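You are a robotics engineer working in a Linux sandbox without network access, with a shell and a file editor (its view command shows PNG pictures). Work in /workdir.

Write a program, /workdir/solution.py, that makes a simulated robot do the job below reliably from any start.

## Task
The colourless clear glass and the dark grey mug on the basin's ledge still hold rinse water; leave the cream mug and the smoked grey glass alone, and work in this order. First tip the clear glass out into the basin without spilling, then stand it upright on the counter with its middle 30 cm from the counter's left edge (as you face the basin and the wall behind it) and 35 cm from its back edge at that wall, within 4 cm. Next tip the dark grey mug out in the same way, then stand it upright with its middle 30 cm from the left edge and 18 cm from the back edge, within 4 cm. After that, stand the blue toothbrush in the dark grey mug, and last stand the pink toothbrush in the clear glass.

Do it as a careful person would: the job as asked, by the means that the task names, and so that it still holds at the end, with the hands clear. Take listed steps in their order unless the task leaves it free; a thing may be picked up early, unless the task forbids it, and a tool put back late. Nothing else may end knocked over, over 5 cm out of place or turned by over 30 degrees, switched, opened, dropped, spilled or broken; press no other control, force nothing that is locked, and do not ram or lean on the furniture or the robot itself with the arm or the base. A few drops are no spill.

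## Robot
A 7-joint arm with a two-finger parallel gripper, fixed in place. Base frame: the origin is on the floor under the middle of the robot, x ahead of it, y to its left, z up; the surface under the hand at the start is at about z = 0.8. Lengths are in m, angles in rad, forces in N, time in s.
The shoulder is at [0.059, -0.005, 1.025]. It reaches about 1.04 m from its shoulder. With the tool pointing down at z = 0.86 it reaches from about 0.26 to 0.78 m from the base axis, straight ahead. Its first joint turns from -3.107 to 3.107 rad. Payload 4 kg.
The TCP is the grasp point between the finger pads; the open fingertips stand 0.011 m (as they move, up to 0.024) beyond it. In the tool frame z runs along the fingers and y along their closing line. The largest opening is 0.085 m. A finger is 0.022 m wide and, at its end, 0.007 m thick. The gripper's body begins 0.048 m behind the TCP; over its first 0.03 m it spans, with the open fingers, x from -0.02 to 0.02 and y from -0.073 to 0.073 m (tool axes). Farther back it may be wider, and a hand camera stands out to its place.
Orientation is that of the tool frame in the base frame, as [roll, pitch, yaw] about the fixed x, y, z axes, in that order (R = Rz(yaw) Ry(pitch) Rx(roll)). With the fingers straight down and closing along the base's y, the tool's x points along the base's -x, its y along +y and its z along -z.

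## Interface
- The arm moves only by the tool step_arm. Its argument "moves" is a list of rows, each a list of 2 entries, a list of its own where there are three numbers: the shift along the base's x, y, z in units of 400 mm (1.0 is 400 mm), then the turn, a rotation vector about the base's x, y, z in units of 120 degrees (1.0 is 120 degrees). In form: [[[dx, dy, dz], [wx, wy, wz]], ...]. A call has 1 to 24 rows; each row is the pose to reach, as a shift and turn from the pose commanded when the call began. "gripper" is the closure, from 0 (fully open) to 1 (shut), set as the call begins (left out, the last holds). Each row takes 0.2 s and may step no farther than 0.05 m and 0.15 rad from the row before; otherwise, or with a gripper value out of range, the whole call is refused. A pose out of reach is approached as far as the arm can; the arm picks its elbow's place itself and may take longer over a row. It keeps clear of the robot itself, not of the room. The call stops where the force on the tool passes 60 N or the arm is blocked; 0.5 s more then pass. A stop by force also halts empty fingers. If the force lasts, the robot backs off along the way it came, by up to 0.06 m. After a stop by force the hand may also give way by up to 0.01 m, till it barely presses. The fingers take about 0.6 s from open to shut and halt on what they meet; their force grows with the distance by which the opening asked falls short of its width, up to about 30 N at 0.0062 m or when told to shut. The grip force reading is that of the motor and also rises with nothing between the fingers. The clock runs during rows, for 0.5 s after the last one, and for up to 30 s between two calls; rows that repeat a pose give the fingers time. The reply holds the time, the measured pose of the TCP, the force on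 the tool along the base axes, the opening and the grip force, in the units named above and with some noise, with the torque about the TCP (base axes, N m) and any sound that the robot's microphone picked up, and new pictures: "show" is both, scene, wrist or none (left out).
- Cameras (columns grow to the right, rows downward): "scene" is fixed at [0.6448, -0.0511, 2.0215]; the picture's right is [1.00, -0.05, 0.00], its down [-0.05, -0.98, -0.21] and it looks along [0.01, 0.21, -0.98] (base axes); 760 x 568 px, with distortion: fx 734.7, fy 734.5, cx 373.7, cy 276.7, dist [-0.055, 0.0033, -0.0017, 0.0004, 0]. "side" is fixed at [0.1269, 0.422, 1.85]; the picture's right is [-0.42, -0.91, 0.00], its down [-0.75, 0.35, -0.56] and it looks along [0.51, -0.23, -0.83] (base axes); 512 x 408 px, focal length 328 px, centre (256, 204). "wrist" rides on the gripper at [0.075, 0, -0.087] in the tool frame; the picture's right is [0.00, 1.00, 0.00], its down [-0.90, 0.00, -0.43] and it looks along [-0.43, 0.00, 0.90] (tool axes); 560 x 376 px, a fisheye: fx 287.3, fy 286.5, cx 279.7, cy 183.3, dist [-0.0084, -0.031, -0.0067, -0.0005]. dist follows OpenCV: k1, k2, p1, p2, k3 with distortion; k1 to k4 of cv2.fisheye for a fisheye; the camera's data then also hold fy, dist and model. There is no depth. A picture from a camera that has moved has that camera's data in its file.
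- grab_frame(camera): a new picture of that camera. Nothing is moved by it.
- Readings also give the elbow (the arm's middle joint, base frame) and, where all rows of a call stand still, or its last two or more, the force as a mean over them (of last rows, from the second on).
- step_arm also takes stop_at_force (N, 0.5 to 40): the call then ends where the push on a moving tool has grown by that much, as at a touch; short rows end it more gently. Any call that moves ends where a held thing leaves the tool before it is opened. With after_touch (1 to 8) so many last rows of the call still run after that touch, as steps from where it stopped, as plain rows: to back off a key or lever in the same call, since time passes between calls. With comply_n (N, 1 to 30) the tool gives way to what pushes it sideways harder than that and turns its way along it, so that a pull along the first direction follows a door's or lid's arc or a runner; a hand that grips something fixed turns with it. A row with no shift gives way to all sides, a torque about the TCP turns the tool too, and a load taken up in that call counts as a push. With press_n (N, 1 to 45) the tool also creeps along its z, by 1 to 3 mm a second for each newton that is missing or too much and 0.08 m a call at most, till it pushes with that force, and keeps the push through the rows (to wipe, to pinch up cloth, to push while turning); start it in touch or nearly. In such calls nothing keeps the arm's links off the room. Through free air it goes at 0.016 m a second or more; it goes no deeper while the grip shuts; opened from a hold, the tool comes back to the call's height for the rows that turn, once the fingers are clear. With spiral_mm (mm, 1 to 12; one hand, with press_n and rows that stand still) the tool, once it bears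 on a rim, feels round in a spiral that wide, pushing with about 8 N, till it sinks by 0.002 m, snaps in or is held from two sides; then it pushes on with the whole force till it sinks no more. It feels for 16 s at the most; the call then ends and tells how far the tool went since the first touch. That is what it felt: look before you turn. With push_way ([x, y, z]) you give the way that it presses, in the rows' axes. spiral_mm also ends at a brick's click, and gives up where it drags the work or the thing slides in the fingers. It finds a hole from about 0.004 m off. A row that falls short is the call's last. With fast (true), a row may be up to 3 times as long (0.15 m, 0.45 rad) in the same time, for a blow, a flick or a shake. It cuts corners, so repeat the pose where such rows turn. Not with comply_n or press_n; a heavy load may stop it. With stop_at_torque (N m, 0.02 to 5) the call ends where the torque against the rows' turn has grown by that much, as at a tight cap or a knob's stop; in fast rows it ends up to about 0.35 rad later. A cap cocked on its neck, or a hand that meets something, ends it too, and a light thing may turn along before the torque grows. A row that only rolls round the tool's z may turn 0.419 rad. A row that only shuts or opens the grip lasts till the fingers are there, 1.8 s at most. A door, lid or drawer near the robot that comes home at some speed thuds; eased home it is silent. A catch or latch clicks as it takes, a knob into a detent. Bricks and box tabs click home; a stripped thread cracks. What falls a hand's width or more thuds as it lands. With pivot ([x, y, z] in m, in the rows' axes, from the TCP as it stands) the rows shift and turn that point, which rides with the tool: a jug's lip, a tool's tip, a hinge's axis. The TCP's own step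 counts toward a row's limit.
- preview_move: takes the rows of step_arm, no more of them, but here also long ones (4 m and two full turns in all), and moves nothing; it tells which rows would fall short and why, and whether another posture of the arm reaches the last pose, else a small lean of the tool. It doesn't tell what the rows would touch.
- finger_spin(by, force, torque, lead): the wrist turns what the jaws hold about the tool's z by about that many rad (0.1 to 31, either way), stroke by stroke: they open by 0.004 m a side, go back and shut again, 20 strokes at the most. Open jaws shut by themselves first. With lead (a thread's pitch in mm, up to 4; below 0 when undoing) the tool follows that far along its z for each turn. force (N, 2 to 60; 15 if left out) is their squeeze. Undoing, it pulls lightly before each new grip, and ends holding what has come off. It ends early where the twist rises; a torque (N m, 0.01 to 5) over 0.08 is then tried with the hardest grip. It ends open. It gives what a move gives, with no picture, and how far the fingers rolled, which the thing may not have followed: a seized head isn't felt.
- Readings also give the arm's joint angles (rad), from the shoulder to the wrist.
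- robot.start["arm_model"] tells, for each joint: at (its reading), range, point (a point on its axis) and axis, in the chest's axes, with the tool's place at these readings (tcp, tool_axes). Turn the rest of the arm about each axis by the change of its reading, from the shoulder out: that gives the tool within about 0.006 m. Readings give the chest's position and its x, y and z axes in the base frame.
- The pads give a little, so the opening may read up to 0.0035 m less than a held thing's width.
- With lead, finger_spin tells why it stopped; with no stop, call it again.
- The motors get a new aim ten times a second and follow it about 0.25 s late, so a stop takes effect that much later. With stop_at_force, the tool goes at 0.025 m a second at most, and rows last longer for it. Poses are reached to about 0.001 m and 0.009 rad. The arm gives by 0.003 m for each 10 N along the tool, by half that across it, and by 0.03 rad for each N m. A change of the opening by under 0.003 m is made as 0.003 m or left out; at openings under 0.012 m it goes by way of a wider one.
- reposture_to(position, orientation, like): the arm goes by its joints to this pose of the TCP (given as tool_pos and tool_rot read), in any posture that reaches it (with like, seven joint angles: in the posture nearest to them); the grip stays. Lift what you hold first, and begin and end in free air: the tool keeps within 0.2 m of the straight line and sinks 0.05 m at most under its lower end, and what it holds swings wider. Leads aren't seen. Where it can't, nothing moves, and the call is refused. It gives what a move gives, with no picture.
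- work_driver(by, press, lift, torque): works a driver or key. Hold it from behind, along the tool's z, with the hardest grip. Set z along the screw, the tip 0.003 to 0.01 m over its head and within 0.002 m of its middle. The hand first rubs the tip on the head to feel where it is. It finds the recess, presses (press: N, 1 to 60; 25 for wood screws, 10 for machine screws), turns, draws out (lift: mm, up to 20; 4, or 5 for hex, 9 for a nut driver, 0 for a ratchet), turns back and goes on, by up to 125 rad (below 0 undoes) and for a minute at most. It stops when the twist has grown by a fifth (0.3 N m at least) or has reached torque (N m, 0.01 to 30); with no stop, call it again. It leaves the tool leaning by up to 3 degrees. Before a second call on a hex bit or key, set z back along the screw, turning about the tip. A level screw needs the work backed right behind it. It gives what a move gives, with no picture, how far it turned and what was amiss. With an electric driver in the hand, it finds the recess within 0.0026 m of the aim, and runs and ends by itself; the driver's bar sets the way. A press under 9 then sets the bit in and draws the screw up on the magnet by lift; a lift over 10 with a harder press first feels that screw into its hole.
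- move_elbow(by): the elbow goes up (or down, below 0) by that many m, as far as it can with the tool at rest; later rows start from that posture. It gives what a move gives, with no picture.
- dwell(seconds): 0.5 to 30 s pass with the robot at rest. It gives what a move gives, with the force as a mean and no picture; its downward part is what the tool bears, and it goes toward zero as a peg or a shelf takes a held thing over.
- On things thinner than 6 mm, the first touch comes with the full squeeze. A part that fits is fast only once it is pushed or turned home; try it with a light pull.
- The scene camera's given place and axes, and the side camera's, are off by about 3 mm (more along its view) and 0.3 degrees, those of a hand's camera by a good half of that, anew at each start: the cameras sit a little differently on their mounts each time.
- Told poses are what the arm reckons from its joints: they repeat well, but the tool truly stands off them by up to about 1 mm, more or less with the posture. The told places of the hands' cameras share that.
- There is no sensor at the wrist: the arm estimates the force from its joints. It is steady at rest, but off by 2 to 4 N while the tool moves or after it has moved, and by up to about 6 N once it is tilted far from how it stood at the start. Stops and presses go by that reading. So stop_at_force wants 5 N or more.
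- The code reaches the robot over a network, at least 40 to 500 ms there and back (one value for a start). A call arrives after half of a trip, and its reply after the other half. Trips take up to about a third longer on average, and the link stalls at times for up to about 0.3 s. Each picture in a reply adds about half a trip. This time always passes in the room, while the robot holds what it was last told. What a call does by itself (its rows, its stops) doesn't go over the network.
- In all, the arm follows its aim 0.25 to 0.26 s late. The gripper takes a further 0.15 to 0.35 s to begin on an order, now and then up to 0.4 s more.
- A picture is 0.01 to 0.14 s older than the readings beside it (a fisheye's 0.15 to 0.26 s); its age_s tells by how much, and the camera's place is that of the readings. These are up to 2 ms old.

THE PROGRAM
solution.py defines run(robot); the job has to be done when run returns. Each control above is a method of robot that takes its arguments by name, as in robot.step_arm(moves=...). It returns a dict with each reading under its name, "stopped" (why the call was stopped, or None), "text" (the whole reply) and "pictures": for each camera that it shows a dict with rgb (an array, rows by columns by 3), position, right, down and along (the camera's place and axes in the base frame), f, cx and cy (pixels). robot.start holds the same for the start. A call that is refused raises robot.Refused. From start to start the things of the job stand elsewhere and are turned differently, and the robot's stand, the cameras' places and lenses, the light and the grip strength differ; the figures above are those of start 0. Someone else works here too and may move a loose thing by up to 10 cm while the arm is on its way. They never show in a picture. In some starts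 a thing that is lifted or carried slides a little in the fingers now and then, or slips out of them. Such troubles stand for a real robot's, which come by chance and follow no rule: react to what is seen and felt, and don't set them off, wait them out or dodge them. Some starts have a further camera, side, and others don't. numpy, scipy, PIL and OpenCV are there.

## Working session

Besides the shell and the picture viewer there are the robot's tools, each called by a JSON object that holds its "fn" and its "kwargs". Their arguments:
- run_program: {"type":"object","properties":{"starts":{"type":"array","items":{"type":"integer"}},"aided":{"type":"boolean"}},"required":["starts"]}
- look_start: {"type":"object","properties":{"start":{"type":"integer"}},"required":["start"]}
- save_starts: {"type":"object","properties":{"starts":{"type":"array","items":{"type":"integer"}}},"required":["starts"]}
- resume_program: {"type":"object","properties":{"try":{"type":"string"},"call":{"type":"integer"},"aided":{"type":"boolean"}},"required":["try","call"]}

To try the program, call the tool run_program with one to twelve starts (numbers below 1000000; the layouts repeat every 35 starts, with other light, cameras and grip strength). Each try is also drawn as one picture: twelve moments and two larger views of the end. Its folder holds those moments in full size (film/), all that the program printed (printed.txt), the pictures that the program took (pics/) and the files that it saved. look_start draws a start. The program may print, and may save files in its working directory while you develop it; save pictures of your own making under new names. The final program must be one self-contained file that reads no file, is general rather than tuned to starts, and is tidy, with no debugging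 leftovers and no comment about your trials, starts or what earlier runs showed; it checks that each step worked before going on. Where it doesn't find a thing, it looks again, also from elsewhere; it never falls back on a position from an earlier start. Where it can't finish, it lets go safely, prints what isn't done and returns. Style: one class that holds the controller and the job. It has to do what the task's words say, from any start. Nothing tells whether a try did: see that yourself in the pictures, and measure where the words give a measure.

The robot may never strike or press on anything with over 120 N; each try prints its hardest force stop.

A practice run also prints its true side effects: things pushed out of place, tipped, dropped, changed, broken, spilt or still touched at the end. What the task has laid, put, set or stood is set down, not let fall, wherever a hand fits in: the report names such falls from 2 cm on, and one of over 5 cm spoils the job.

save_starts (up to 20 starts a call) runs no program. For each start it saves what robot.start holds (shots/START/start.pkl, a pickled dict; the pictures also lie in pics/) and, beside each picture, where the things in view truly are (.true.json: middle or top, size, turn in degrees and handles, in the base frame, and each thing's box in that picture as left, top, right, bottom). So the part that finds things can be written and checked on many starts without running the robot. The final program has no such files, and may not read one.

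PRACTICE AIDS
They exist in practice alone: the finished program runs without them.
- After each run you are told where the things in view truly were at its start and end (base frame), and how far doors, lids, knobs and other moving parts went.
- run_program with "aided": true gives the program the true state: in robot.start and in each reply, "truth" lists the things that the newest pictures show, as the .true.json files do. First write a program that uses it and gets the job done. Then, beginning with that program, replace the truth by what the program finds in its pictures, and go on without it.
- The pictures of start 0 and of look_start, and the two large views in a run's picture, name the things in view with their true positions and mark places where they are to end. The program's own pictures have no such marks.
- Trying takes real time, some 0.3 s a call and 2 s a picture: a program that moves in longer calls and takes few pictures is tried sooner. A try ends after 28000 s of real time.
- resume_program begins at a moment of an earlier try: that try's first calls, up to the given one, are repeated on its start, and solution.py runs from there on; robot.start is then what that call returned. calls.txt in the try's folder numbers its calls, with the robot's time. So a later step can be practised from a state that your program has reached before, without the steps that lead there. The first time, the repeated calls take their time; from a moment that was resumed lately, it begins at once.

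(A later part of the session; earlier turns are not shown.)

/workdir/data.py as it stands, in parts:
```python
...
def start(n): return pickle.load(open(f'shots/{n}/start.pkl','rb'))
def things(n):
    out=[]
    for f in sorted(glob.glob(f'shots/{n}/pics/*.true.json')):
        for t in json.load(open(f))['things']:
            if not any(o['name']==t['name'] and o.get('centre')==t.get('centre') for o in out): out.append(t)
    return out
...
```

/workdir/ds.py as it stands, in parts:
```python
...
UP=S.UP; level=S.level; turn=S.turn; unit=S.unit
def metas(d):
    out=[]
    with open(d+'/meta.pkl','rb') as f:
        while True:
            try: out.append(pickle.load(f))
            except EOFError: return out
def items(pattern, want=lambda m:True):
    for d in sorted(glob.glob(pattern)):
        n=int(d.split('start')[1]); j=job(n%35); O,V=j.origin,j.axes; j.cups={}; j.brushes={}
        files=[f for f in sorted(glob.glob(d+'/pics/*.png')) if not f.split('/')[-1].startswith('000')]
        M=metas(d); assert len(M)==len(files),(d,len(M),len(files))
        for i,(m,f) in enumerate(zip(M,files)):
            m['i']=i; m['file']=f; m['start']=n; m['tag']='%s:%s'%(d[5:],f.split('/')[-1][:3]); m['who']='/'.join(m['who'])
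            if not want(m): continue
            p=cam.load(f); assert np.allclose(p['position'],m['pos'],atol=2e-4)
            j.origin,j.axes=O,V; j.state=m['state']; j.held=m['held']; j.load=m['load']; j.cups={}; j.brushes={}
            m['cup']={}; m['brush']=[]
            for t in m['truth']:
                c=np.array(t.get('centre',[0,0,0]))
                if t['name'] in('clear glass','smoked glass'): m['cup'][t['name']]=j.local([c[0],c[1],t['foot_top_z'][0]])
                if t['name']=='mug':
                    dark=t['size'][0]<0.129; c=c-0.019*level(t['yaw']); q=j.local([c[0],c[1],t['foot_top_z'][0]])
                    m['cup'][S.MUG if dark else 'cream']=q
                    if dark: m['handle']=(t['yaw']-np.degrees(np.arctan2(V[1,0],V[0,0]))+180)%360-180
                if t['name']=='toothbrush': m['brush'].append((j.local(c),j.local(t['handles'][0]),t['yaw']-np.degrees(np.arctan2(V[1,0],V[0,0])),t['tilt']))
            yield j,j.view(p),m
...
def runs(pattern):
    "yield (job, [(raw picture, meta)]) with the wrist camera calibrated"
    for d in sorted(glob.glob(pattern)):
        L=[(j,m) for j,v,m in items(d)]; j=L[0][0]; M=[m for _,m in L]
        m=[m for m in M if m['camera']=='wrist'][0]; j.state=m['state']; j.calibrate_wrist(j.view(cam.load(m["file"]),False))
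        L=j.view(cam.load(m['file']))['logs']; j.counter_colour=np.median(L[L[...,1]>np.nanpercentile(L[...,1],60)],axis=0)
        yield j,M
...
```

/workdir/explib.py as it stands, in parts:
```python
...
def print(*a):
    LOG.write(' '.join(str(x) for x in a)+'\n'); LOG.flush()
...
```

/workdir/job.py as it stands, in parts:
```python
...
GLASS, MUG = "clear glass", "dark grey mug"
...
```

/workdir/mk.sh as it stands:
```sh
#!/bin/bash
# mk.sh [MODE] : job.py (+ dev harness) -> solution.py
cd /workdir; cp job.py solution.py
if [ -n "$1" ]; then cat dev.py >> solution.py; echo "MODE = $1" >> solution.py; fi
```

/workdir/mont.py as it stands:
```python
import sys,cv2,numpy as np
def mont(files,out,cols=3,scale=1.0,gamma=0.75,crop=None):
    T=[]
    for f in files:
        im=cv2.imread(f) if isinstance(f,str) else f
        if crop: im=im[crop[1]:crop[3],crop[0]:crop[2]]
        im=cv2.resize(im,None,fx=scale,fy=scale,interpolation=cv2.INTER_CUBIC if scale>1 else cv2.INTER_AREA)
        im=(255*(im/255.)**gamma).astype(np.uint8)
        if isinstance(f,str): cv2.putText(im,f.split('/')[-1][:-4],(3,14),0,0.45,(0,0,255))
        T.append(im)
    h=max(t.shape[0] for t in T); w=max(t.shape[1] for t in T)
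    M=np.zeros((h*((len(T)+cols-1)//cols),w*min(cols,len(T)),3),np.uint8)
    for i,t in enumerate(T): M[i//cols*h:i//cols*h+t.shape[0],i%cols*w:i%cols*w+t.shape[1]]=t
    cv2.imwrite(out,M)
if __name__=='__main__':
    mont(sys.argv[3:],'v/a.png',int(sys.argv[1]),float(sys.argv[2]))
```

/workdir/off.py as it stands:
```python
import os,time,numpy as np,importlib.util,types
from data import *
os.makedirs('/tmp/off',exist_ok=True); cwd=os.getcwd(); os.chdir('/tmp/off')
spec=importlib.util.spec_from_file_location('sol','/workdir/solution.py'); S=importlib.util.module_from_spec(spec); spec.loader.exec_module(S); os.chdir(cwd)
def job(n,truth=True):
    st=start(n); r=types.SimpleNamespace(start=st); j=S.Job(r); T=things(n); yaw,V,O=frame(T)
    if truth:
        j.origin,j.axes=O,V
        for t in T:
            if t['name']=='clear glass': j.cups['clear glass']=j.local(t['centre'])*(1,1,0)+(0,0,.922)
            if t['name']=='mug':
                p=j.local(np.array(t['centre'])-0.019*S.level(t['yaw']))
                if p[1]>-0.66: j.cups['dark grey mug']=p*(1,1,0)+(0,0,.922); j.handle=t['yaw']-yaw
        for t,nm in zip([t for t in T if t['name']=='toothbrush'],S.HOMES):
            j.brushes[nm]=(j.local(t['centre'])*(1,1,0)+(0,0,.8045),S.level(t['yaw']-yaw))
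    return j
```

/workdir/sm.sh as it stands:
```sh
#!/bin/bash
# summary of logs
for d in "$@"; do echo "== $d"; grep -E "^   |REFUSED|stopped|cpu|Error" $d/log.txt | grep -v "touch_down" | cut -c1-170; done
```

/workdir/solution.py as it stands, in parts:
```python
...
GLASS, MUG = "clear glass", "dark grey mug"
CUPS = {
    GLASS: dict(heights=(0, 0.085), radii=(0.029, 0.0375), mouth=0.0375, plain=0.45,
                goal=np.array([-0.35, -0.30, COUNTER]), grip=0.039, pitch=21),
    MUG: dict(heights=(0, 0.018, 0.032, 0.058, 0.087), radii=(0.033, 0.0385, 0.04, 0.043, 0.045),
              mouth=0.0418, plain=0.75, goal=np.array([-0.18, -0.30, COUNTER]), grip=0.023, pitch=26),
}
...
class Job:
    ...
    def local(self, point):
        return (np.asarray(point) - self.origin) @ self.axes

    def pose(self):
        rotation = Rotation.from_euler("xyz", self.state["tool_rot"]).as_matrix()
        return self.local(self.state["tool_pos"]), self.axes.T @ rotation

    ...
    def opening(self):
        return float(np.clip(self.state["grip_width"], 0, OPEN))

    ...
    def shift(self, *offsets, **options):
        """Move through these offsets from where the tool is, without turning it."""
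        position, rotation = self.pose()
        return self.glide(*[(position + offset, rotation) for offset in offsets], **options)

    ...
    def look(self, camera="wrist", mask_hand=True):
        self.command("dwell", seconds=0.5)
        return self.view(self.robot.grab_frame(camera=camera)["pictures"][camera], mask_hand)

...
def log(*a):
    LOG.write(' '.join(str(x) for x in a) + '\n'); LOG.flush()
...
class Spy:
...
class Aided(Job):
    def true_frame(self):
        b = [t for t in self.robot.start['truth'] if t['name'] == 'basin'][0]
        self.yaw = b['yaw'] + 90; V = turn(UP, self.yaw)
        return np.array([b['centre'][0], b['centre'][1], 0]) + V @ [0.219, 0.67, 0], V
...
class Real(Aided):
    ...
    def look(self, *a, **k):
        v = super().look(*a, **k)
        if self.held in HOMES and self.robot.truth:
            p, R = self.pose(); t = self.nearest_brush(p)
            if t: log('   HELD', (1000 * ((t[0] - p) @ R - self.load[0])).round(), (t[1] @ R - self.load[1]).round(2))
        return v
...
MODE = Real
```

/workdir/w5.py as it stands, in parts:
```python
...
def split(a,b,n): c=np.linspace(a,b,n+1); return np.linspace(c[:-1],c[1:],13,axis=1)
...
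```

```bash
cd /workdir && ./sm.sh runs/014_start17 | cut -c1-140 | uniq -c -w 30 | head -80
```

```text
      1 == runs/014_start17
      1    VANITY err [0.7 0.6] deg 0.38 cam [ 1.8 -1.   1.6]
      1    BRUSH blue 2 NONE [0.52, 0.16]
      1    BRUSH blue 2 [-0.322 -0.404  0.814] [1.   0.01 0.09] err [62. -1.  6.] dir [ 1.98 -0.12 -0.02] tilt 0 [0.52, 0.82]
      1    BRUSH pink 2 [-0.596 -0.22   0.804] [1.   0.06 0.  ] err [ 0.  0. -4.] dir [ 0.01 -0.01 -0.1 ] tilt 0 [1.04, 0.33]
      1    CUP mug find_cup 2 [-0.069 -0.597  0.922] err 1 | fits 1.05@1 0.45@8 0.31@23 
      1    HANDLE None -40.0
      1    CUP glass find_cup 2 [-0.059 -0.48   0.922] err 1 | fits 0.73@1 0.40@14 0.25@20 rival 0.31
      2    CUP glass take_cup 1 [-0.058 -0.48   0.922] err 1 | fits 0.82@1 0.41@14 0.33@120 
      1    CUP glass find_cup 2 [-0.355 -0.3    0.8  ] err 2 | fits 0.76@2 0.30@9 0.27@181 
      1    CUP mug find_cup 2 [-0.069 -0.597  0.922] err 1 | fits 1.04@1 0.50@7 0.44@8 
      1    HANDLE None -40.0
      2    CUP mug take_cup 1 [-0.069 -0.595  0.922] err 2 | fits 1.13@2 0.45@10 0.44@7 
      1    CUP mug find_cup 2 [-0.108 -0.231  0.8  ] err 1 | fits 1.15@1 0.61@6 0.55@8 
      1    HANDLE -30 -34.0
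      2    CUP mug take_cup 1 [-0.108 -0.229  0.8  ] err 2 | fits 1.04@2 0.50@8 0.43@40 
      1    CUP mug find_cup 2 [-0.178 -0.3    0.8  ] err 1 | fits 1.03@1 0.50@6 0.49@7 
      1    HANDLE -72 -74.0
      1    BRUSH blue 2 NONE []
      1    BRUSH blue 2 NONE [0.45, 0.85]
      3    BRUSH blue 2 NONE []
      1    BRUSH blue 2 NONE [0.53, 0.13]
      1    BRUSH blue 2 NONE [0.35, 0.74]
      3    BRUSH blue 2 NONE []
      1    BRUSH blue 2 [-0.321 -0.409  0.801] [ 0.97 -0.11 -0.24] err [63. -6. -7.] dir [ 1.95 -0.25 -0.34] tilt 0 [0.68, 0.39]
      1    BRUSH blue 2 [-0.325 -0.403  0.82 ] [0.98 0.04 0.2 ] err [58.  0. 12.] dir [ 1.96 -0.1   0.1 ] tilt 0 [0.45, 0.9]
      1    BRUSH blue 2 NONE [0.29, 0.38]
      1    BRUSH blue 2 NONE [0.51, 0.77]
      3    BRUSH blue 2 NONE []
      1    BRUSH blue 2 NONE [0.53, 0.13]
      1    BRUSH blue 2 [-0.325 -0.406  0.804] [ 1.   -0.01  0.  ] err [59. -3. -4.] dir [ 1.99 -0.15 -0.1 ] tilt 0 [0.74, 0.46]
      1    BRUSH blue 2 [-0.426 -0.382  0.804] [-1.   0.1  0. ] err [ 1.  0. -4.] dir [-0.    0.01 -0.1 ] tilt 0 [0.69, 1.07]
      1    HELD [ 1. -0. -4.] [-0.01  0.02 -0.1 ]
      1    CUP mug put_brush_in 1 [-0.178 -0.298  0.8  ] err 1 | fits 1.04@1 0.37@53 0.34@115 
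      1    HELD [ 1.  0. -3.] [-0.01 -0.   -0.1 ]
      1    MOVED? 0.22@101 0.21@92 0.21@110
      1    HELD [ 1. -0. -4.] [-0.01 -0.01 -0.12]
      1    MOVED? 0.33@104 0.32@74 0.30@85
      1    BRUSH blue 2 [-0.152 -0.287  0.881] [0.71 0.26 0.65] err [ 3.  2. -1.] dir [ 0.18  0.1  -0.18] tilt 50 [0.13, 0.9]
      1    BRUSH pink 2 [-0.596 -0.219  0.804] [1.   0.06 0.  ] err [ 0.  1. -4.] dir [ 0.01 -0.01 -0.1 ] tilt 0 [1.04, 0.55]
      1 350 ['put_brush_in', 'swing'] reposture_to REFUSED it found no way there; nothing moved
      1    HELD [-1.  0. -4.] [-0.01 -0.04 -0.12]
      1    CUP glass put_brush_in 1 [-0.356 -0.3    0.8  ] err 1 | fits 0.72@1 0.42@105 0.37@100 
      1    HELD [-1.  1. -4.] [-0.01 -0.01 -0.12]
      1    MOVED? 0.20@95 0.20@99 0.20@99
      1    HELD [-0.  1. -4.] [-0.01 -0.01 -0.11]
      1    MOVED? 0.31@109 0.29@106 0.25@84
      1    BRUSH pink 2 [-0.33  -0.29   0.887] [0.54 0.24 0.8 ] err [ 1.  2. -2.] dir [ 0.07  0.04 -0.05] tilt 54 [0.06, 1.09]
      1    CUP mug find_cup 2 [-0.178 -0.301  0.8  ] err 1 | fits 1.02@1 0.64@5 0.31@48 
      1    HANDLE -72 -74.0
      1    BRUSH blue 2 [-0.152 -0.288  0.881] [0.66 0.22 0.71] err [ 2.  2. -1.] dir [ 0.13  0.07 -0.11] tilt 50 [0.14, 1.07]
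      1    CUP glass find_cup 2 [-0.356 -0.3    0.8  ] err 1 | fits 0.72@1 0.38@105 0.27@75 
      1    BRUSH pink 2 [-0.331 -0.29   0.887] [0.53 0.24 0.82] err [ 1.  2. -2.] dir [ 0.06  0.03 -0.04] tilt 54 [0.07, 1.02]
      1 cpu 14.143373178
```

```bash
cd /workdir && grep -n -A22 "lift_cup" runs/014_start21/log.txt | tail -26 | cut -c1-190; cat > pv.py <<'E'
# pv.py RUN n1 n2 ... : wrist pictures by log number -> v/a.png
import sys
from ds import *
d=sys.argv[1]; ns=[int(a) for a in sys.argv[2:]]
files=[f for f in sorted(glob.glob(d+'/pics/*.png')) if not f.split('/')[-1].startswith('000')]
M=metas(d); ims=[]
for n in ns:
    f=[f for m,f in zip(M,files) if m['n']==n][0]; im=cv2.imread(f); im=(255*(im/255.)**.7).astype(np.uint8); im=cv2.resize(im,(560,376)); cv2.putText(im,str(n),(5,25),0,.8,(0,255,255),2); ims.append(im)
c=2 if len(ims) in (2,4) else 3
while len(ims)%c: ims.append(ims[0]*0)
cv2.imwrite('v/a.png',np.vstack([np.hstack(ims[i:i+c]) for i in range(0,len(ims),c)]))
E
```

```text
61-68 find_cup/look_at/glide t138 [-0.26  -0.563  1.092] F [-3 -1 -1] w85.3 q [ 0.2  0.4  0.2  1.6  0.   0.2 -0.1] ez1.42 
62-70 settle_cup/find_cup/look_at pic wrist
--
76:82 lift_cup/carry/glide t165 [-0.101 -0.57   0.963] F [-1  0 -3] w79.6 q [ 0.4  1.2  0.1  0.7  1.1  1.  -1.6] ez1.19 
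77-83 tip_out/carry/glide t168 [-0.273 -0.57   0.973] F [-4  0 -5] w81.6 q [-0.2  0.6 -0.4  2.   2.9  0.6 -2.7] ez1.37 
78-84 tip_out/carry/glide t174 [-0.256 -0.513  0.981] F [-3  0 -5] w81.6 q [-0.5  1.3 -1.5  1.9  2.6  1.3 -2.9] ez1.13 
79-85 tip_out/carry/glide t179 [-0.236 -0.526  1.012] F [-3 -1 -6] w80.3 q [-0.3  2.  -2.4  1.9  2.9  1.6 -3.1] ez0.87 
80-86 settle_cup/tip_out t182 [-0.236 -0.526  1.012] F [-3 -1 -6] w80.3 q [-0.3  2.  -2.4  1.9  2.9  1.6 -3.1] ez0.87 
81-87 tip_out/carry/glide t188 [-0.26  -0.517  0.977] F [-2  0 -5] w80.3 q [-0.5  1.7 -1.9  2.   2.7  1.6 -2.2] ez0.98 
82-88 tip_out/carry/glide t194 [-0.273 -0.571  0.973] F [-4 -1 -6] w80.3 q [-0.7  1.4 -1.6  2.   2.5  1.3 -1.4] ez1.10 
83-89 settle_cup/stand_cup/swing t198 [-0.201 -0.561  1.062] F [-2  1 -4] w80.3 q [-0.2  0.9 -1.   1.5  2.   1.2 -1.5] ez1.30 
84-90 settle_cup/stand_cup/swing t201 [-0.175 -0.507  1.125] F [-1  1 -5] w80.3 q [ 0.3  0.9 -0.5  1.   1.6  1.3 -1.5] ez1.30 
85-91 settle_cup/stand_cup/swing t204 [-0.182 -0.298  0.994] F [ 0  2 -3] w79.6 q [ 0.7  1.2  0.1  0.5  1.1  1.3 -1.6] ez1.17 
86-92 stand_cup/carry/glide t207 [-0.183 -0.299  0.843] F [-3  1 -2] w79.3 q [ 0.8  1.4  0.1  0.5  1.1  1.2 -1.8] ez1.09 
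87-93 stand_cup/touch_down/glide t208 [-0.183 -0.299  0.841] F [-3  1  0] w79.3 q [ 0.8  1.4  0.1  0.5  1.1  1.2 -1.8] ez1.09 ['stopped in row 4: the force on the tool changed by as much as 
88-94 stand_cup/touch_down/glide t210 [-0.183 -0.299  0.841] F [-4  1  1] w79.3 q [ 0.8  1.4  0.1  0.5  1.1  1.2 -1.8] ez1.09 ['stopped in row 5: the force on the tool changed by as much as 
89-95 settle_cup/stand_cup/grip t212 [-0.183 -0.3    0.841] F [-3  1 -1] w85.3 q [ 0.8  1.4  0.1  0.5  1.1  1.1 -1.8] ez1.09 
90-96 stand_cup/shift/glide t216 [-0.258 -0.251  0.97 ] F [-2  1 -1] w85.3 q [ 0.9  1.2  0.1  0.7  1.   1.3 -1.7] ez1.19 
91-97 find_cup/look_at/swing t219 [-0.257 -0.292  0.957] F [-3  1 -2] w85.3 q [ 0.7  0.8  0.1  1.1  0.7  0.8 -1.2] ez1.30 
92-98 find_cup/look_at/swing t222 [-0.301 -0.324  0.962] F [-2 -1 -2] w85.3 q [ 0.5  0.6  0.   1.5  0.4  0.3 -0.6] ez1.37 
93-99 find_cup/look_at/swing t225 [-0.342 -0.407  0.97 ] F [-3  0 -3] w85.3 q [ 0.3  0.5 -0.1  2.   0.1 -0.2 -0. ] ez1.40 
94-101 settle_cup/find_cup/look_at pic wrist
95-102 find_cup/look_at/glide t228 [-0.371 -0.332  0.97 ] F [-3 -1 -4] w85.3 q [ 0.7  0.5  0.2  2.  -0.2 -0.2  0. ] ez1.40 
96-104 settle_cup/find_cup/look_at pic wrist
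97-   CUP mug find_cup 2 NONE | fits 0.31@34 0.29@16 0.28@16 
98-105 find_cup/look_at/swing t233 [-0.364 -0.322  0.98 ] F [-1  0 -3] w85.3 q [ 0.8  0.5  0.4  1.9 -0.1 -0.1 -0.3] ez1.39 
```

```bash
cd /workdir && python3 pv.py runs/014_start21 101 104 && for d in runs/01[34]*; do echo -n "$d "; grep "tip_out/carry" $d/log.txt | tail -5 | python3 -c "
import sys,re
L=sys.stdin.readlines()
print(' | '.join(' '.join(l.split('q [')[1].split(']')[0].split()[2:])+' '+l.split('ez')[1][:4] for l in L[:3]))"; done
```

```text
runs/013_start0 -0.4 2. 2.9 0.6 -2.7 1.37 | -1.5 1.9 2.6 1.3 -2.9 1.13 | -2.4 1.9 2.9 1.6 -3.1 0.87
runs/013_start10 -0.7 1.5 0.1 -0.2 0.6 1.27 | -1. 1.5 -0.5 -0.4 0. 1.23 | -1.4 1.4 -0.7 -0.5 -0.4 1.14
runs/013_start13 -0.4 2. 2.9 0.6 -2.8 1.37 | -1.5 2. 2.6 1.3 -2.9 1.14 | -2.4 1.9 2.9 1.6 -3.1 0.87
runs/013_start16 -0.5 1.8 -0.2 -0.5 0.5 1.34 | -1. 1.8 -0.5 -0.7 -0.2 1.27 | -1.4 1.7 -0.5 -0.9 -0.8 1.18
runs/014_start1 -0.4 2. 2.9 0.6 -2.7 1.37 | -1.5 2. 2.6 1.3 -2.9 1.13 | -2.4 1.9 2.9 1.6 -3.1 0.87
runs/014_start15 -0.7 1.7 2.9 0.4 -2.4 1.31 | -1.4 1.7 2.5 0.8 -2.7 1.14 | -2.2 1.6 2.7 1.2 -3.1 0.93
runs/014_start17 -0.4 2. 2.9 0.6 -2.7 1.37 | -1.5 2. 2.6 1.3 -2.9 1.13 | -2.4 1.9 2.9 1.6 -3.1 0.87
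runs/014_start18 -0.4 2. 2.9 0.6 -2.8 1.37 | -1.5 2. 2.6 1.3 -2.9 1.13 | -2.4 1.9 2.9 1.6 -3.1 0.87
runs/014_start2 -0.4 2. 2.8 0.6 -2.7 1.37 | -1.5 1.9 2.6 1.3 -2.9 1.13 | -2.4 1.9 3. 1.6 -3.1 0.87
runs/014_start21 -0.4 2. 2.9 0.6 -2.7 1.37 | -1.5 1.9 2.6 1.3 -2.9 1.13 | -2.4 1.9 2.9 1.6 -3.1 0.87
runs/014_start25 -0.4 2. 2.9 0.6 -2.7 1.37 | -1.5 2. 2.6 1.3 -2.9 1.13 | -2.3 1.9 2.9 1.6 -3.1 0.87
runs/014_start3 -0.4 2. 2.9 0.6 -2.7 1.37 | -1.5 2. 2.6 1.3 -2.9 1.13 | -2.3 1.9 2.9 1.6 -3.1 0.87
runs/014_start31 -0.7 1.7 2.9 0.4 -2.4 1.31 | -1.4 1.7 2.5 0.9 -2.7 1.14 | -2.2 1.6 2.7 1.2 -3.1 0.93
runs/014_start33 -0.4 2. 2.9 0.6 -2.7 1.37 | -1.5 2. 2.6 1.3 -2.9 1.13 | -2.4 1.9 2.9 1.6 -3.1 0.87
runs/014_start5 -0.4 2. 2.9 0.6 -2.7 1.37 | -1.5 2. 2.6 1.3 -2.9 1.13 | -2.3 1.9 2.9 1.6 -3.1 0.87
runs/014_start6 -0.4 2. 2.9 0.6 -2.7 1.37 | -1.5 2. 2.6 1.3 -2.9 1.13 | -2.4 1.9 2.9 1.6 -3.1 0.87
```

View /workdir/v/a.png

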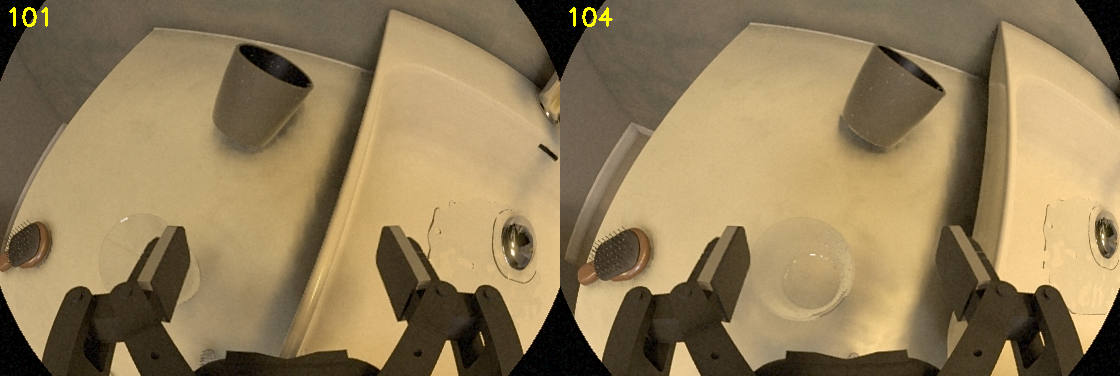

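```bash
cd /workdir
python3 - <<'E'
from ds import *
M=metas('runs/014_start21')
for m in M:
    if m['n'] in (74,77,101):
        print(m['n'],[t for t in m['truth'] if t['name']=='mug'][:1])
E
sed -n 78,90p runs/014_start21/calls.txt; grep -n "take_cup\|lift_cup" runs/014_start21/log.txt | tail -9 | cut -c1-170
```

```text
101 [{'name': 'mug', 'centre': [0.845, 0.304, 0.844], 'size': [0.128, 0.09, 0.087], 'yaw': -32.0, 'tilt': 36, 'foot_top_z': [0.77, 0.917]}]
78 154.5 s dwell
79 154.9 s grab_frame
80 159.6 s step_arm
81 161.6 s step_arm
82 165.0 s step_arm
83 168.4 s step_arm
84 174.1 s step_arm
85 179.1 s step_arm
86 182.0 s dwell
87 188.5 s step_arm
88 194.1 s step_arm
89 197.6 s reposture_to
90 200.7 s reposture_to
68:74 settle_cup/take_cup/glide t149 [-0.148 -0.518  1.   ] F [-4  3 -1] w85.3 q [ 0.5  1.1  0.1  0.8  1.1  1.1 -1.7] ez1.23 
69:76 settle_cup/take_cup pic wrist
70:   CUP mug take_cup 1 [-0.07  -0.595  0.922] err 3 | fits 1.13@3 0.47@10 0.45@6 
71:77 settle_cup/take_cup/glide t153 [-0.118 -0.547  0.966] F [-2  3  0] w85.3 q [ 0.4  1.2  0.1  0.7  1.1  1.1 -1.7] ez1.20 
72:79 settle_cup/take_cup pic wrist
73:   CUP mug take_cup 1 [-0.069 -0.595  0.922] err 2 | fits 1.09@2 0.43@5 0.33@13 
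74:80 settle_cup/take_cup/glide t160 [-0.072 -0.593  0.945] F [-2  0  0] w85.3 q [ 0.3  1.3  0.1  0.5  1.1  1.  -1.5] ez1.15 
75:81 settle_cup/take_cup/grip t162 [-0.071 -0.593  0.945] F [-2  0 -1] w79.6 q [ 0.3  1.3  0.1  0.5  1.1  1.  -1.5] ez1.15 
76:82 lift_cup/carry/glide t165 [-0.101 -0.57   0.963] F [-1  0 -3] w79.6 q [ 0.4  1.2  0.1  0.7  1.1  1.  -1.6] ez1.19 
```

```bash
cd /workdir && cat > mkres.py <<'E'
# mkres.py RUN BODYFILE : solution.py that resumes with the Job state of RUN (frame, calibration) and runs BODYFILE's exp(j)
import sys,pickle,subprocess
subprocess.run(['./mk.sh','Real'])
from ds import *
d=sys.argv[1]; n=int(d.split('start')[1])
j,M=next(runs(d)); st=start(n%35); m=M[6]
T=[t for t in things(n%35) if t['name']=='basin']
s=open('solution.py').read()+'''
def run(robot):
    A=np.array; robot.start['arm_model']=%r; robot.start['truth']=%r+[t for t in robot.start.get('truth',[]) if t['name']!='basin']
    spy=Spy(robot); j=spy.job=MODE(spy); j.origin,j.axes=A(%r),A(%r); j.camera_offset=A(%r); j.counter_colour=A(%r); j.true_frame()
    j.spots={k:v['goal'] for k,v in CUPS.items()}
    try: exp(j)
    except Exception: log(traceback.format_exc()); print(traceback.format_exc()[-400:])
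'''%(st['arm_model'],T,m['origin'].tolist(),m['axes'].tolist(),j.camera_offset.tolist(),j.counter_colour.tolist())
open('solution.py','w').write(s+open(sys.argv[2]).read())
E
cat > e1.py <<'E'
def tell(j,tag):
    j.look(); p,R=j.pose()
    for t in j.robot.truth:
        if t['name']=='mug' and np.linalg.norm(j.local(t['centre'])-p)<.12: log('   ',tag,'mug',((j.local(t['centre'])-p)*1000).round(),t['tilt'],t['yaw'],'w',j.opening())
def exp(j):
    j.held=MUG; p,R=j.pose(); j.load=(np.array([-0.069,-0.595,.922])-np.array([-0.071,-0.593,0.945]))@R*(1,0,1),UP@R; j.handle=0
    j.cups[GLASS]=np.array([-0.369,-0.299,0.8])
    tell(j,'now')
    j.shift(.01*UP); tell(j,'up')
    j.shift(-.01*UP); tell(j,'down')
E
python3 mkres.py runs/014_start21 e1.py
```

```text
(no output)
```

{"fn": "resume_program", "kwargs": {"try": "runs/014_start21", "call": 83, "aided": true}}

```text
start 21: the program ran to its end; ended at 177 s after 8 calls; force stops 0; side effects: dark mug is still touched; picture: runs/015_start21/film.png
truly, at the start (base frame, m): clear glass middle [0.955, 0.156, 0.965], turned 83.0 degrees; basin middle [0.781, -0.05, 0.861], turned -90.0 degrees; left counter top top [0.73, 0.36, 0.8], turned -90.0 degrees; mug middle [0.947, 0.013, 0.966], turned -40.0 degrees; toothbrush middle [0.488, 0.23, 0.808], turned 16.0 degrees; toothbrush middle [0.393, 0.346, 0.808], turned -180.0 degrees
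truly, at the end (base frame, m): clear glass middle [0.63, 0.321, 0.843], turned 104.0 degrees; basin middle [0.781, -0.05, 0.861], turned -90.0 degrees; left counter top top [0.73, 0.36, 0.8], turned -90.0 degrees; mug middle [0.752, 0.054, 0.969], turned 6.0 degrees; toothbrush middle [0.488, 0.23, 0.808], turned 16.0 degrees; toothbrush middle [0.393, 0.346, 0.808], turned -180.0 degrees; pop-up plug middle [0.79, -0.05, 0.839], slid to -0.0 (shut 0.0, open 0.011); tap lever middle [0.915, -0.032, 1.103], turned to -0.0 degrees (shut 0.0, open 24.0); tap heat collar middle [0.95, -0.055, 1.082], turned to -33.0 degrees (shut -45.0, open 45.0); mug middle [0.929, -0.124, 0.966], turned 164.0 degrees; smoked glass middle [0.954, -0.224, 0.966], turned -90.0 degrees
truly, parts that move: tap lever turns from 0 (shut) to 24 (open) degrees: -0 at the start, -0 to -0 on the way, -0 at the end; pop-up plug slides from 0 (shut) to 11 (open) mm: -0 at the start, -0 to -0 on the way, -0 at the end; tap heat collar turns from -45 (shut) to 45 (open) degrees: -33 at the start, -33 to -33 on the way, -33 at the end
```

```bash
cd /workdir && cat runs/015_start21/log.txt | cut -c1-160; python3 mont.py 2 1 $(ls runs/015_start21/pics/*wrist.png | tail -2)
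```

```text
2 exp/tell pic wrist
    now mug [23.  2. -4.] 31 6.0 w 0.0816
3 exp/shift/glide t172 [-0.273 -0.571  0.983] F [-4 -2 -5] w81.6 q [-0.2  0.6 -0.4  2.   2.8  0.6 -2.7] ez1.37 
5 exp/tell pic wrist
    up mug [23.  2. -4.] 31 6.0 w 0.0816
6 exp/shift/glide t175 [-0.273 -0.57   0.973] F [-5  0 -6] w81.6 q [-0.2  0.6 -0.5  2.   2.9  0.6 -2.7] ez1.37 
8 exp/tell pic wrist
    down mug [23.  2. -4.] 30 6.0 w 0.0816
```

View /workdir/v/a.png

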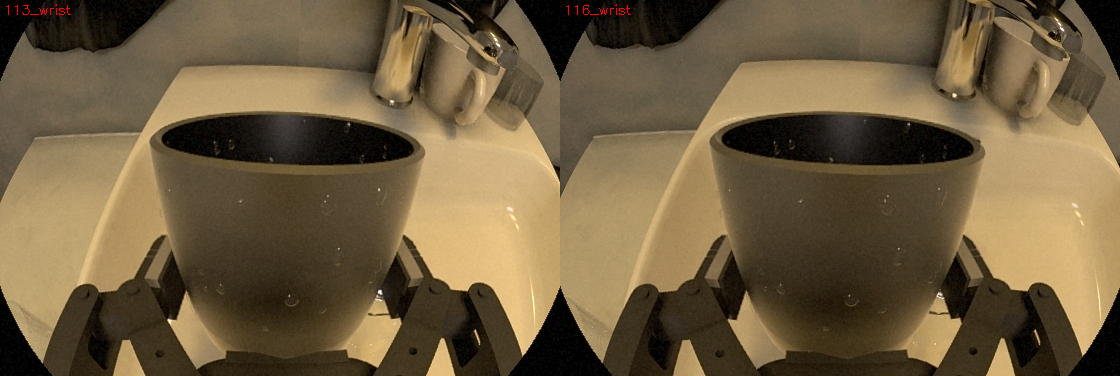

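```bash
cd /workdir && grep -n -B4 "BRUSH blue" runs/014_start17/log.txt | grep -E "pic|BRUSH" | awk '/pic/{split($1,a,"-"); printf "%s ", a[2]} /BRUSH/{print substr($0,1,110)}' | head -24; grep -n "take_brush\|move_brush\|lay_brush" runs/014_start17/log.txt | head -16 | cut -c1-150
```

```text
12 15 12:   BRUSH blue 2 NONE [0.52, 0.16]
19 22 18:   BRUSH blue 2 [-0.322 -0.404  0.814] [1.   0.01 0.09] err [62. -1.  6.] dir [ 1.98 -0.12 -0.02] tilt 0 [0
139 142 134:   BRUSH blue 2 NONE []
146 149 140:   BRUSH blue 2 NONE [0.45, 0.85]
154 157 147:   BRUSH blue 2 NONE []
161 164 153:   BRUSH blue 2 NONE []
167 170 158:   BRUSH blue 2 NONE []
173 176 163:   BRUSH blue 2 NONE [0.53, 0.13]
180 183 169:   BRUSH blue 2 NONE [0.35, 0.74]
188 191 176:   BRUSH blue 2 NONE []
195 198 182:   BRUSH blue 2 NONE []
201 204 187:   BRUSH blue 2 NONE []
207 210 192:   BRUSH blue 2 [-0.321 -0.409  0.801] [ 0.97 -0.11 -0.24] err [63. -6. -7.] dir [ 1.95 -0.25 -0.34] tilt 
214 217 198:   BRUSH blue 2 [-0.325 -0.403  0.82 ] [0.98 0.04 0.2 ] err [58.  0. 12.] dir [ 1.96 -0.1   0.1 ] tilt 0 [
233 236 215:   BRUSH blue 2 NONE [0.29, 0.38]
240 243 221:   BRUSH blue 2 NONE [0.51, 0.77]
248 251 228:   BRUSH blue 2 NONE []
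255 258 234:   BRUSH blue 2 NONE []
261 264 239:   BRUSH blue 2 NONE []
267 270 244:   BRUSH blue 2 NONE [0.53, 0.13]
274 277 250:   BRUSH blue 2 [-0.325 -0.406  0.804] [ 1.   -0.01  0.  ] err [59. -3. -4.] dir [ 1.99 -0.15 -0.1 ] tilt 
294 297 268:   BRUSH blue 2 [-0.426 -0.382  0.804] [-1.   0.1  0. ] err [ 1.  0. -4.] dir [-0.    0.01 -0.1 ] tilt 0 [
328 331 303:   BRUSH blue 2 [-0.152 -0.287  0.881] [0.71 0.26 0.65] err [ 3.  2. -1.] dir [ 0.18  0.1  -0.18] tilt 50 
380 383 354:   BRUSH blue 2 [-0.152 -0.288  0.881] [0.66 0.22 0.71] err [ 2.  2. -1.] dir [ 0.13  0.07 -0.11] tilt 50 
199:218 take_brush/grip t488 [-0.485 -0.287  0.948] F [ 0  0 -1] w27.6 q [ 1.   0.6  0.   1.8  1.   1.  -2.1] ez1.38 
200:219 take_brush/swing t494 [-0.515 -0.369  0.946] F [1 0 1] w27.6 q [ 1.8  0.7  1.3  2.4 -0.1 -0.2 -3.1] ez1.35 
201:220 take_brush/swing t497 [-0.524 -0.392  0.944] F [0 0 1] w27.6 q [ 1.6  0.6  0.8  2.5 -0.8 -0.6 -3.1] ez1.38 
202:221 take_brush/glide t499 [-0.499 -0.395  0.87 ] F [0 0 0] w27.6 q [ 0.9  0.7  0.1  2.5 -0.9 -1.  -3.1] ez1.34 
203:223 take_brush/brush_has_moved pic wrist
204:224 take_brush/glide t502 [-0.472 -0.398  0.855] F [2 0 1] w27.6 q [ 0.8  0.8  0.1  2.4 -0.8 -1.1 -3. ] ez1.32 
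205:225 take_brush/glide t505 [-0.447 -0.4    0.839] F [0 1 1] w27.6 q [ 0.6  0.8 -0.1  2.4 -0.8 -1.2 -2.9] ez1.30 
206:226 take_brush/grip t507 [-0.447 -0.399  0.84 ] F [1 1 1] w0.0 q [ 0.6  0.8 -0.1  2.4 -0.8 -1.1 -2.9] ez1.30 
207:227 take_brush/grip t509 [-0.447 -0.399  0.84 ] F [1 1 1] w27.9 q [ 0.6  0.8 -0.1  2.4 -0.8 -1.1 -2.9] ez1.30 
251:278 take_brush/grip t618 [-0.491 -0.284  0.948] F [-2  1 -1] w27.9 q [ 1.   0.6 -0.   1.8  1.   1.  -2.1] ez1.38 
252:279 take_brush/swing t621 [-0.48  -0.39   0.944] F [0 1 1] w27.9 q [ 0.8  0.4  0.   2.2  1.7  0.6 -2.1] ez1.42 
253:280 take_brush/glide t623 [-0.457 -0.394  0.865] F [0 1 0] w27.9 q [ 0.7  0.6 -0.   2.2  2.   0.7 -2.6] ez1.37 
254:282 take_brush/brush_has_moved pic wrist
255:283 take_brush/glide t626 [-0.435 -0.398  0.845] F [-1  1  0] w27.9 q [ 0.6  0.7 -0.   2.2  2.1  0.7 -2.6] ez1.35 
256:284 take_brush/glide t629 [-0.413 -0.401  0.827] F [-3  0  4] w27.9 q [ 0.6  0.7 -0.   2.2  2.2  0.7 -2.6] ez1.33 
257:285 take_brush/grip t631 [-0.413 -0.402  0.826] F [0 1 1] w9.9 q [ 0.6  0.7 -0.   2.2  2.2  0.7 -2.6] ez1.33 
```

```bash
cd /workdir && ./sm.sh runs/014_start5 | cut -c1-140 | grep -v "HELD\|MOVED\|HANDLE" | tail -n +12 | head -40; grep -h -B2 -A2 REFUSED runs/014_start{1,31}/log.txt | cut -c1-150
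```

```text
   CUP mug take_cup 1 [-0.07  -0.598  0.922] err 2 | fits 1.10@2 0.54@6 0.47@8 
   CUP mug take_cup 1 [-0.071 -0.597  0.922] err 1 | fits 1.08@1 0.55@9 0.48@9 
   CUP mug find_cup 2 [-0.176 -0.296  0.8  ] err 1 | fits 1.12@1 0.63@6 0.50@7 
   BRUSH blue 2 [-0.555 -0.547  0.804] [0.27 0.96 0.  ] err [ 1.  0. -4.] dir [ 0.    0.01 -0.1 ] tilt 0 [0.98, 0.36]
   CUP mug put_brush_in 1 [-0.176 -0.294  0.8  ] err 3 | fits 1.06@3 0.37@31 0.35@28 
   BRUSH blue 2 [-0.15  -0.288  0.882] [0.64 0.22 0.74] err [ 2.  1. -0.] dir [ 0.09  0.04 -0.08] tilt 50 [0.04, 1.02]
   BRUSH pink 2 [-0.64  -0.252  0.804] [-0.65  0.76  0.  ] err [ 1.  1. -4.] dir [-0.01 -0.   -0.1 ] tilt 0 [1.11, 0.32]
166 ['put_brush_in', 'swing'] reposture_to REFUSED it found no way there; nothing moved
167 put_brush_in/swing t286 [-0.507 -0.291  1.026] F [-1  0  0] w0.0 q [ 1.6  0.2  1.1  2.2 -0.3 -0.1  0. ] ez1.44 ['heard: thud', 'stopped 
   BRUSH pink 2 [-0.404 -0.294  0.804] [0.78 0.63 0.  ] err [ 1.  3. -4.] dir [-0.01  0.03 -0.11] tilt 11 [1.05, 0.3]
   BRUSH pink 2 [-0.519 -0.228  0.804] [0.77 0.64 0.  ] err [ 1.  2. -4.] dir [ 0.    0.01 -0.11] tilt 0 [0.99, 0.3]
206 put_brush_in/swing t342 [-0.555 -0.191  0.961] F [-2 -2  1] w0.0 q [ 0.6  0.3 -0.   2.  -0.6  0.3  0.4] ez1.42 ['stopped: the held thing
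   BRUSH pink 2 [-0.54  -0.166  0.804] [0.87 0.49 0.  ] err [ 1.  1. -4.] dir [ 0.01 -0.   -0.1 ] tilt 0 [0.88, 0.38]
223 put_brush_in/shift/glide t364 [-0.511 -0.15   0.879] F [-2 -1 -1] w0.0 q [ 0.8  0.8 -0.   1.1  0.   1.2 -0.3] ez1.31 ['stopped in row 6:
   BRUSH pink 2 [-0.539 -0.166  0.804] [0.87 0.49 0.  ] err [ 0.  2. -4.] dir [-0.01  0.03 -0.1 ] tilt 11 [0.92, 0.21]
244 ['put_brush_in', 'swing'] reposture_to REFUSED it found no way there; nothing moved
   CUP glass put_brush_in 1 [-0.303 -0.332  0.8  ] err 2 | fits 0.62@2 0.46@7 0.39@71 rival 0.29
   CUP glass find_cup 2 [-0.303 -0.333  0.8  ] err 1 | fits 0.52@1 0.31@10 0.27@11 
   CUP glass take_cup 1 [-0.302 -0.332  0.8  ] err 2 | fits 0.60@2 0.46@65 0.38@59 
   CUP glass take_cup 1 [-0.302 -0.332  0.8  ] err 2 | fits 0.48@2 0.46@64 0.42@55 
   CUP glass find_cup 2 [-0.352 -0.305  0.8  ] err 3 | fits 0.65@3 0.37@9 0.29@101 
   BRUSH pink 2 [-0.633 -0.222  0.804] [0.73 0.68 0.  ] err [ 0.  1. -4.] dir [-0.    0.01 -0.1 ] tilt 0 [0.89, 0.41]
303 ['put_brush_in', 'swing'] reposture_to REFUSED it found no way there; nothing moved
   CUP glass put_brush_in 1 [-0.352 -0.305  0.8  ] err 2 | fits 0.62@2 0.43@107 0.40@106 
   BRUSH pink 2 [-0.326 -0.296  0.887] [0.52 0.22 0.82] err [ 2.  2. -2.] dir [ 0.07  0.02 -0.05] tilt 54 [0.07, 1.15]
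   CUP mug find_cup 2 [-0.176 -0.296  0.8  ] err 2 | fits 1.08@2 0.77@4 0.35@102 
   BRUSH blue 2 [-0.15  -0.288  0.881] [0.67 0.23 0.71] err [ 2.  1. -1.] dir [ 0.11  0.05 -0.1 ] tilt 50 [0.04, 1.12]
   CUP glass find_cup 2 [-0.352 -0.306  0.8  ] err 2 | fits 0.65@2 0.39@103 0.32@107 
   BRUSH pink 2 [-0.326 -0.296  0.886] [0.53 0.23 0.81] err [ 2.  2. -3.] dir [ 0.08  0.02 -0.05] tilt 54 [0.07, 1.15]
cpu 15.552630094
163 put_brush_in/swing t333 [-0.577 -0.298  0.88 ] F [0 1 0] w9.6 q [ 0.6  0.5 -0.   1.7  0.   0.9 -0.2] ez1.39 
164 put_brush_in/swing t336 [-0.557 -0.181  0.96 ] F [ 0  1 -1] w9.6 q [ 0.7  0.3 -0.   2.  -0.6  0.3  0.4] ez1.42 
165 ['put_brush_in', 'swing'] reposture_to REFUSED it found no way there; nothing moved
166 put_brush_in/swing t339 [-0.504 -0.285  1.027] F [ 0  2 -1] w9.6 q [ 1.6  0.2  1.1  2.2 -0.3 -0.1  0.1] ez1.43 
168 put_brush_in pic wrist
--
170 put_brush_in/swing t301 [-0.577 -0.299  0.88 ] F [-1  0  1] w9.6 q [ 0.1  0.4  0.   1.9 -0.   0.8 -0. ] ez1.41 
171 put_brush_in/swing t304 [-0.497 -0.185  0.952] F [-1  1  0] w9.6 q [ 0.2  0.3 -0.   2.1 -0.6  0.3  0.5] ez1.43 
172 ['put_brush_in', 'swing'] reposture_to REFUSED it found no way there; nothing moved
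173 put_brush_in/swing t306 [-0.483 -0.234  1.026] F [-1  2  0] w9.6 q [ 1.1  0.2  0.9  2.3 -0.5 -0.1  0.3] ez1.44 
175 put_brush_in pic wrist
```

```bash
cd /workdir && python3 pv.py runs/014_start17 12 15 139 19 22 142 146 149 154
```

```text
(no output)
```

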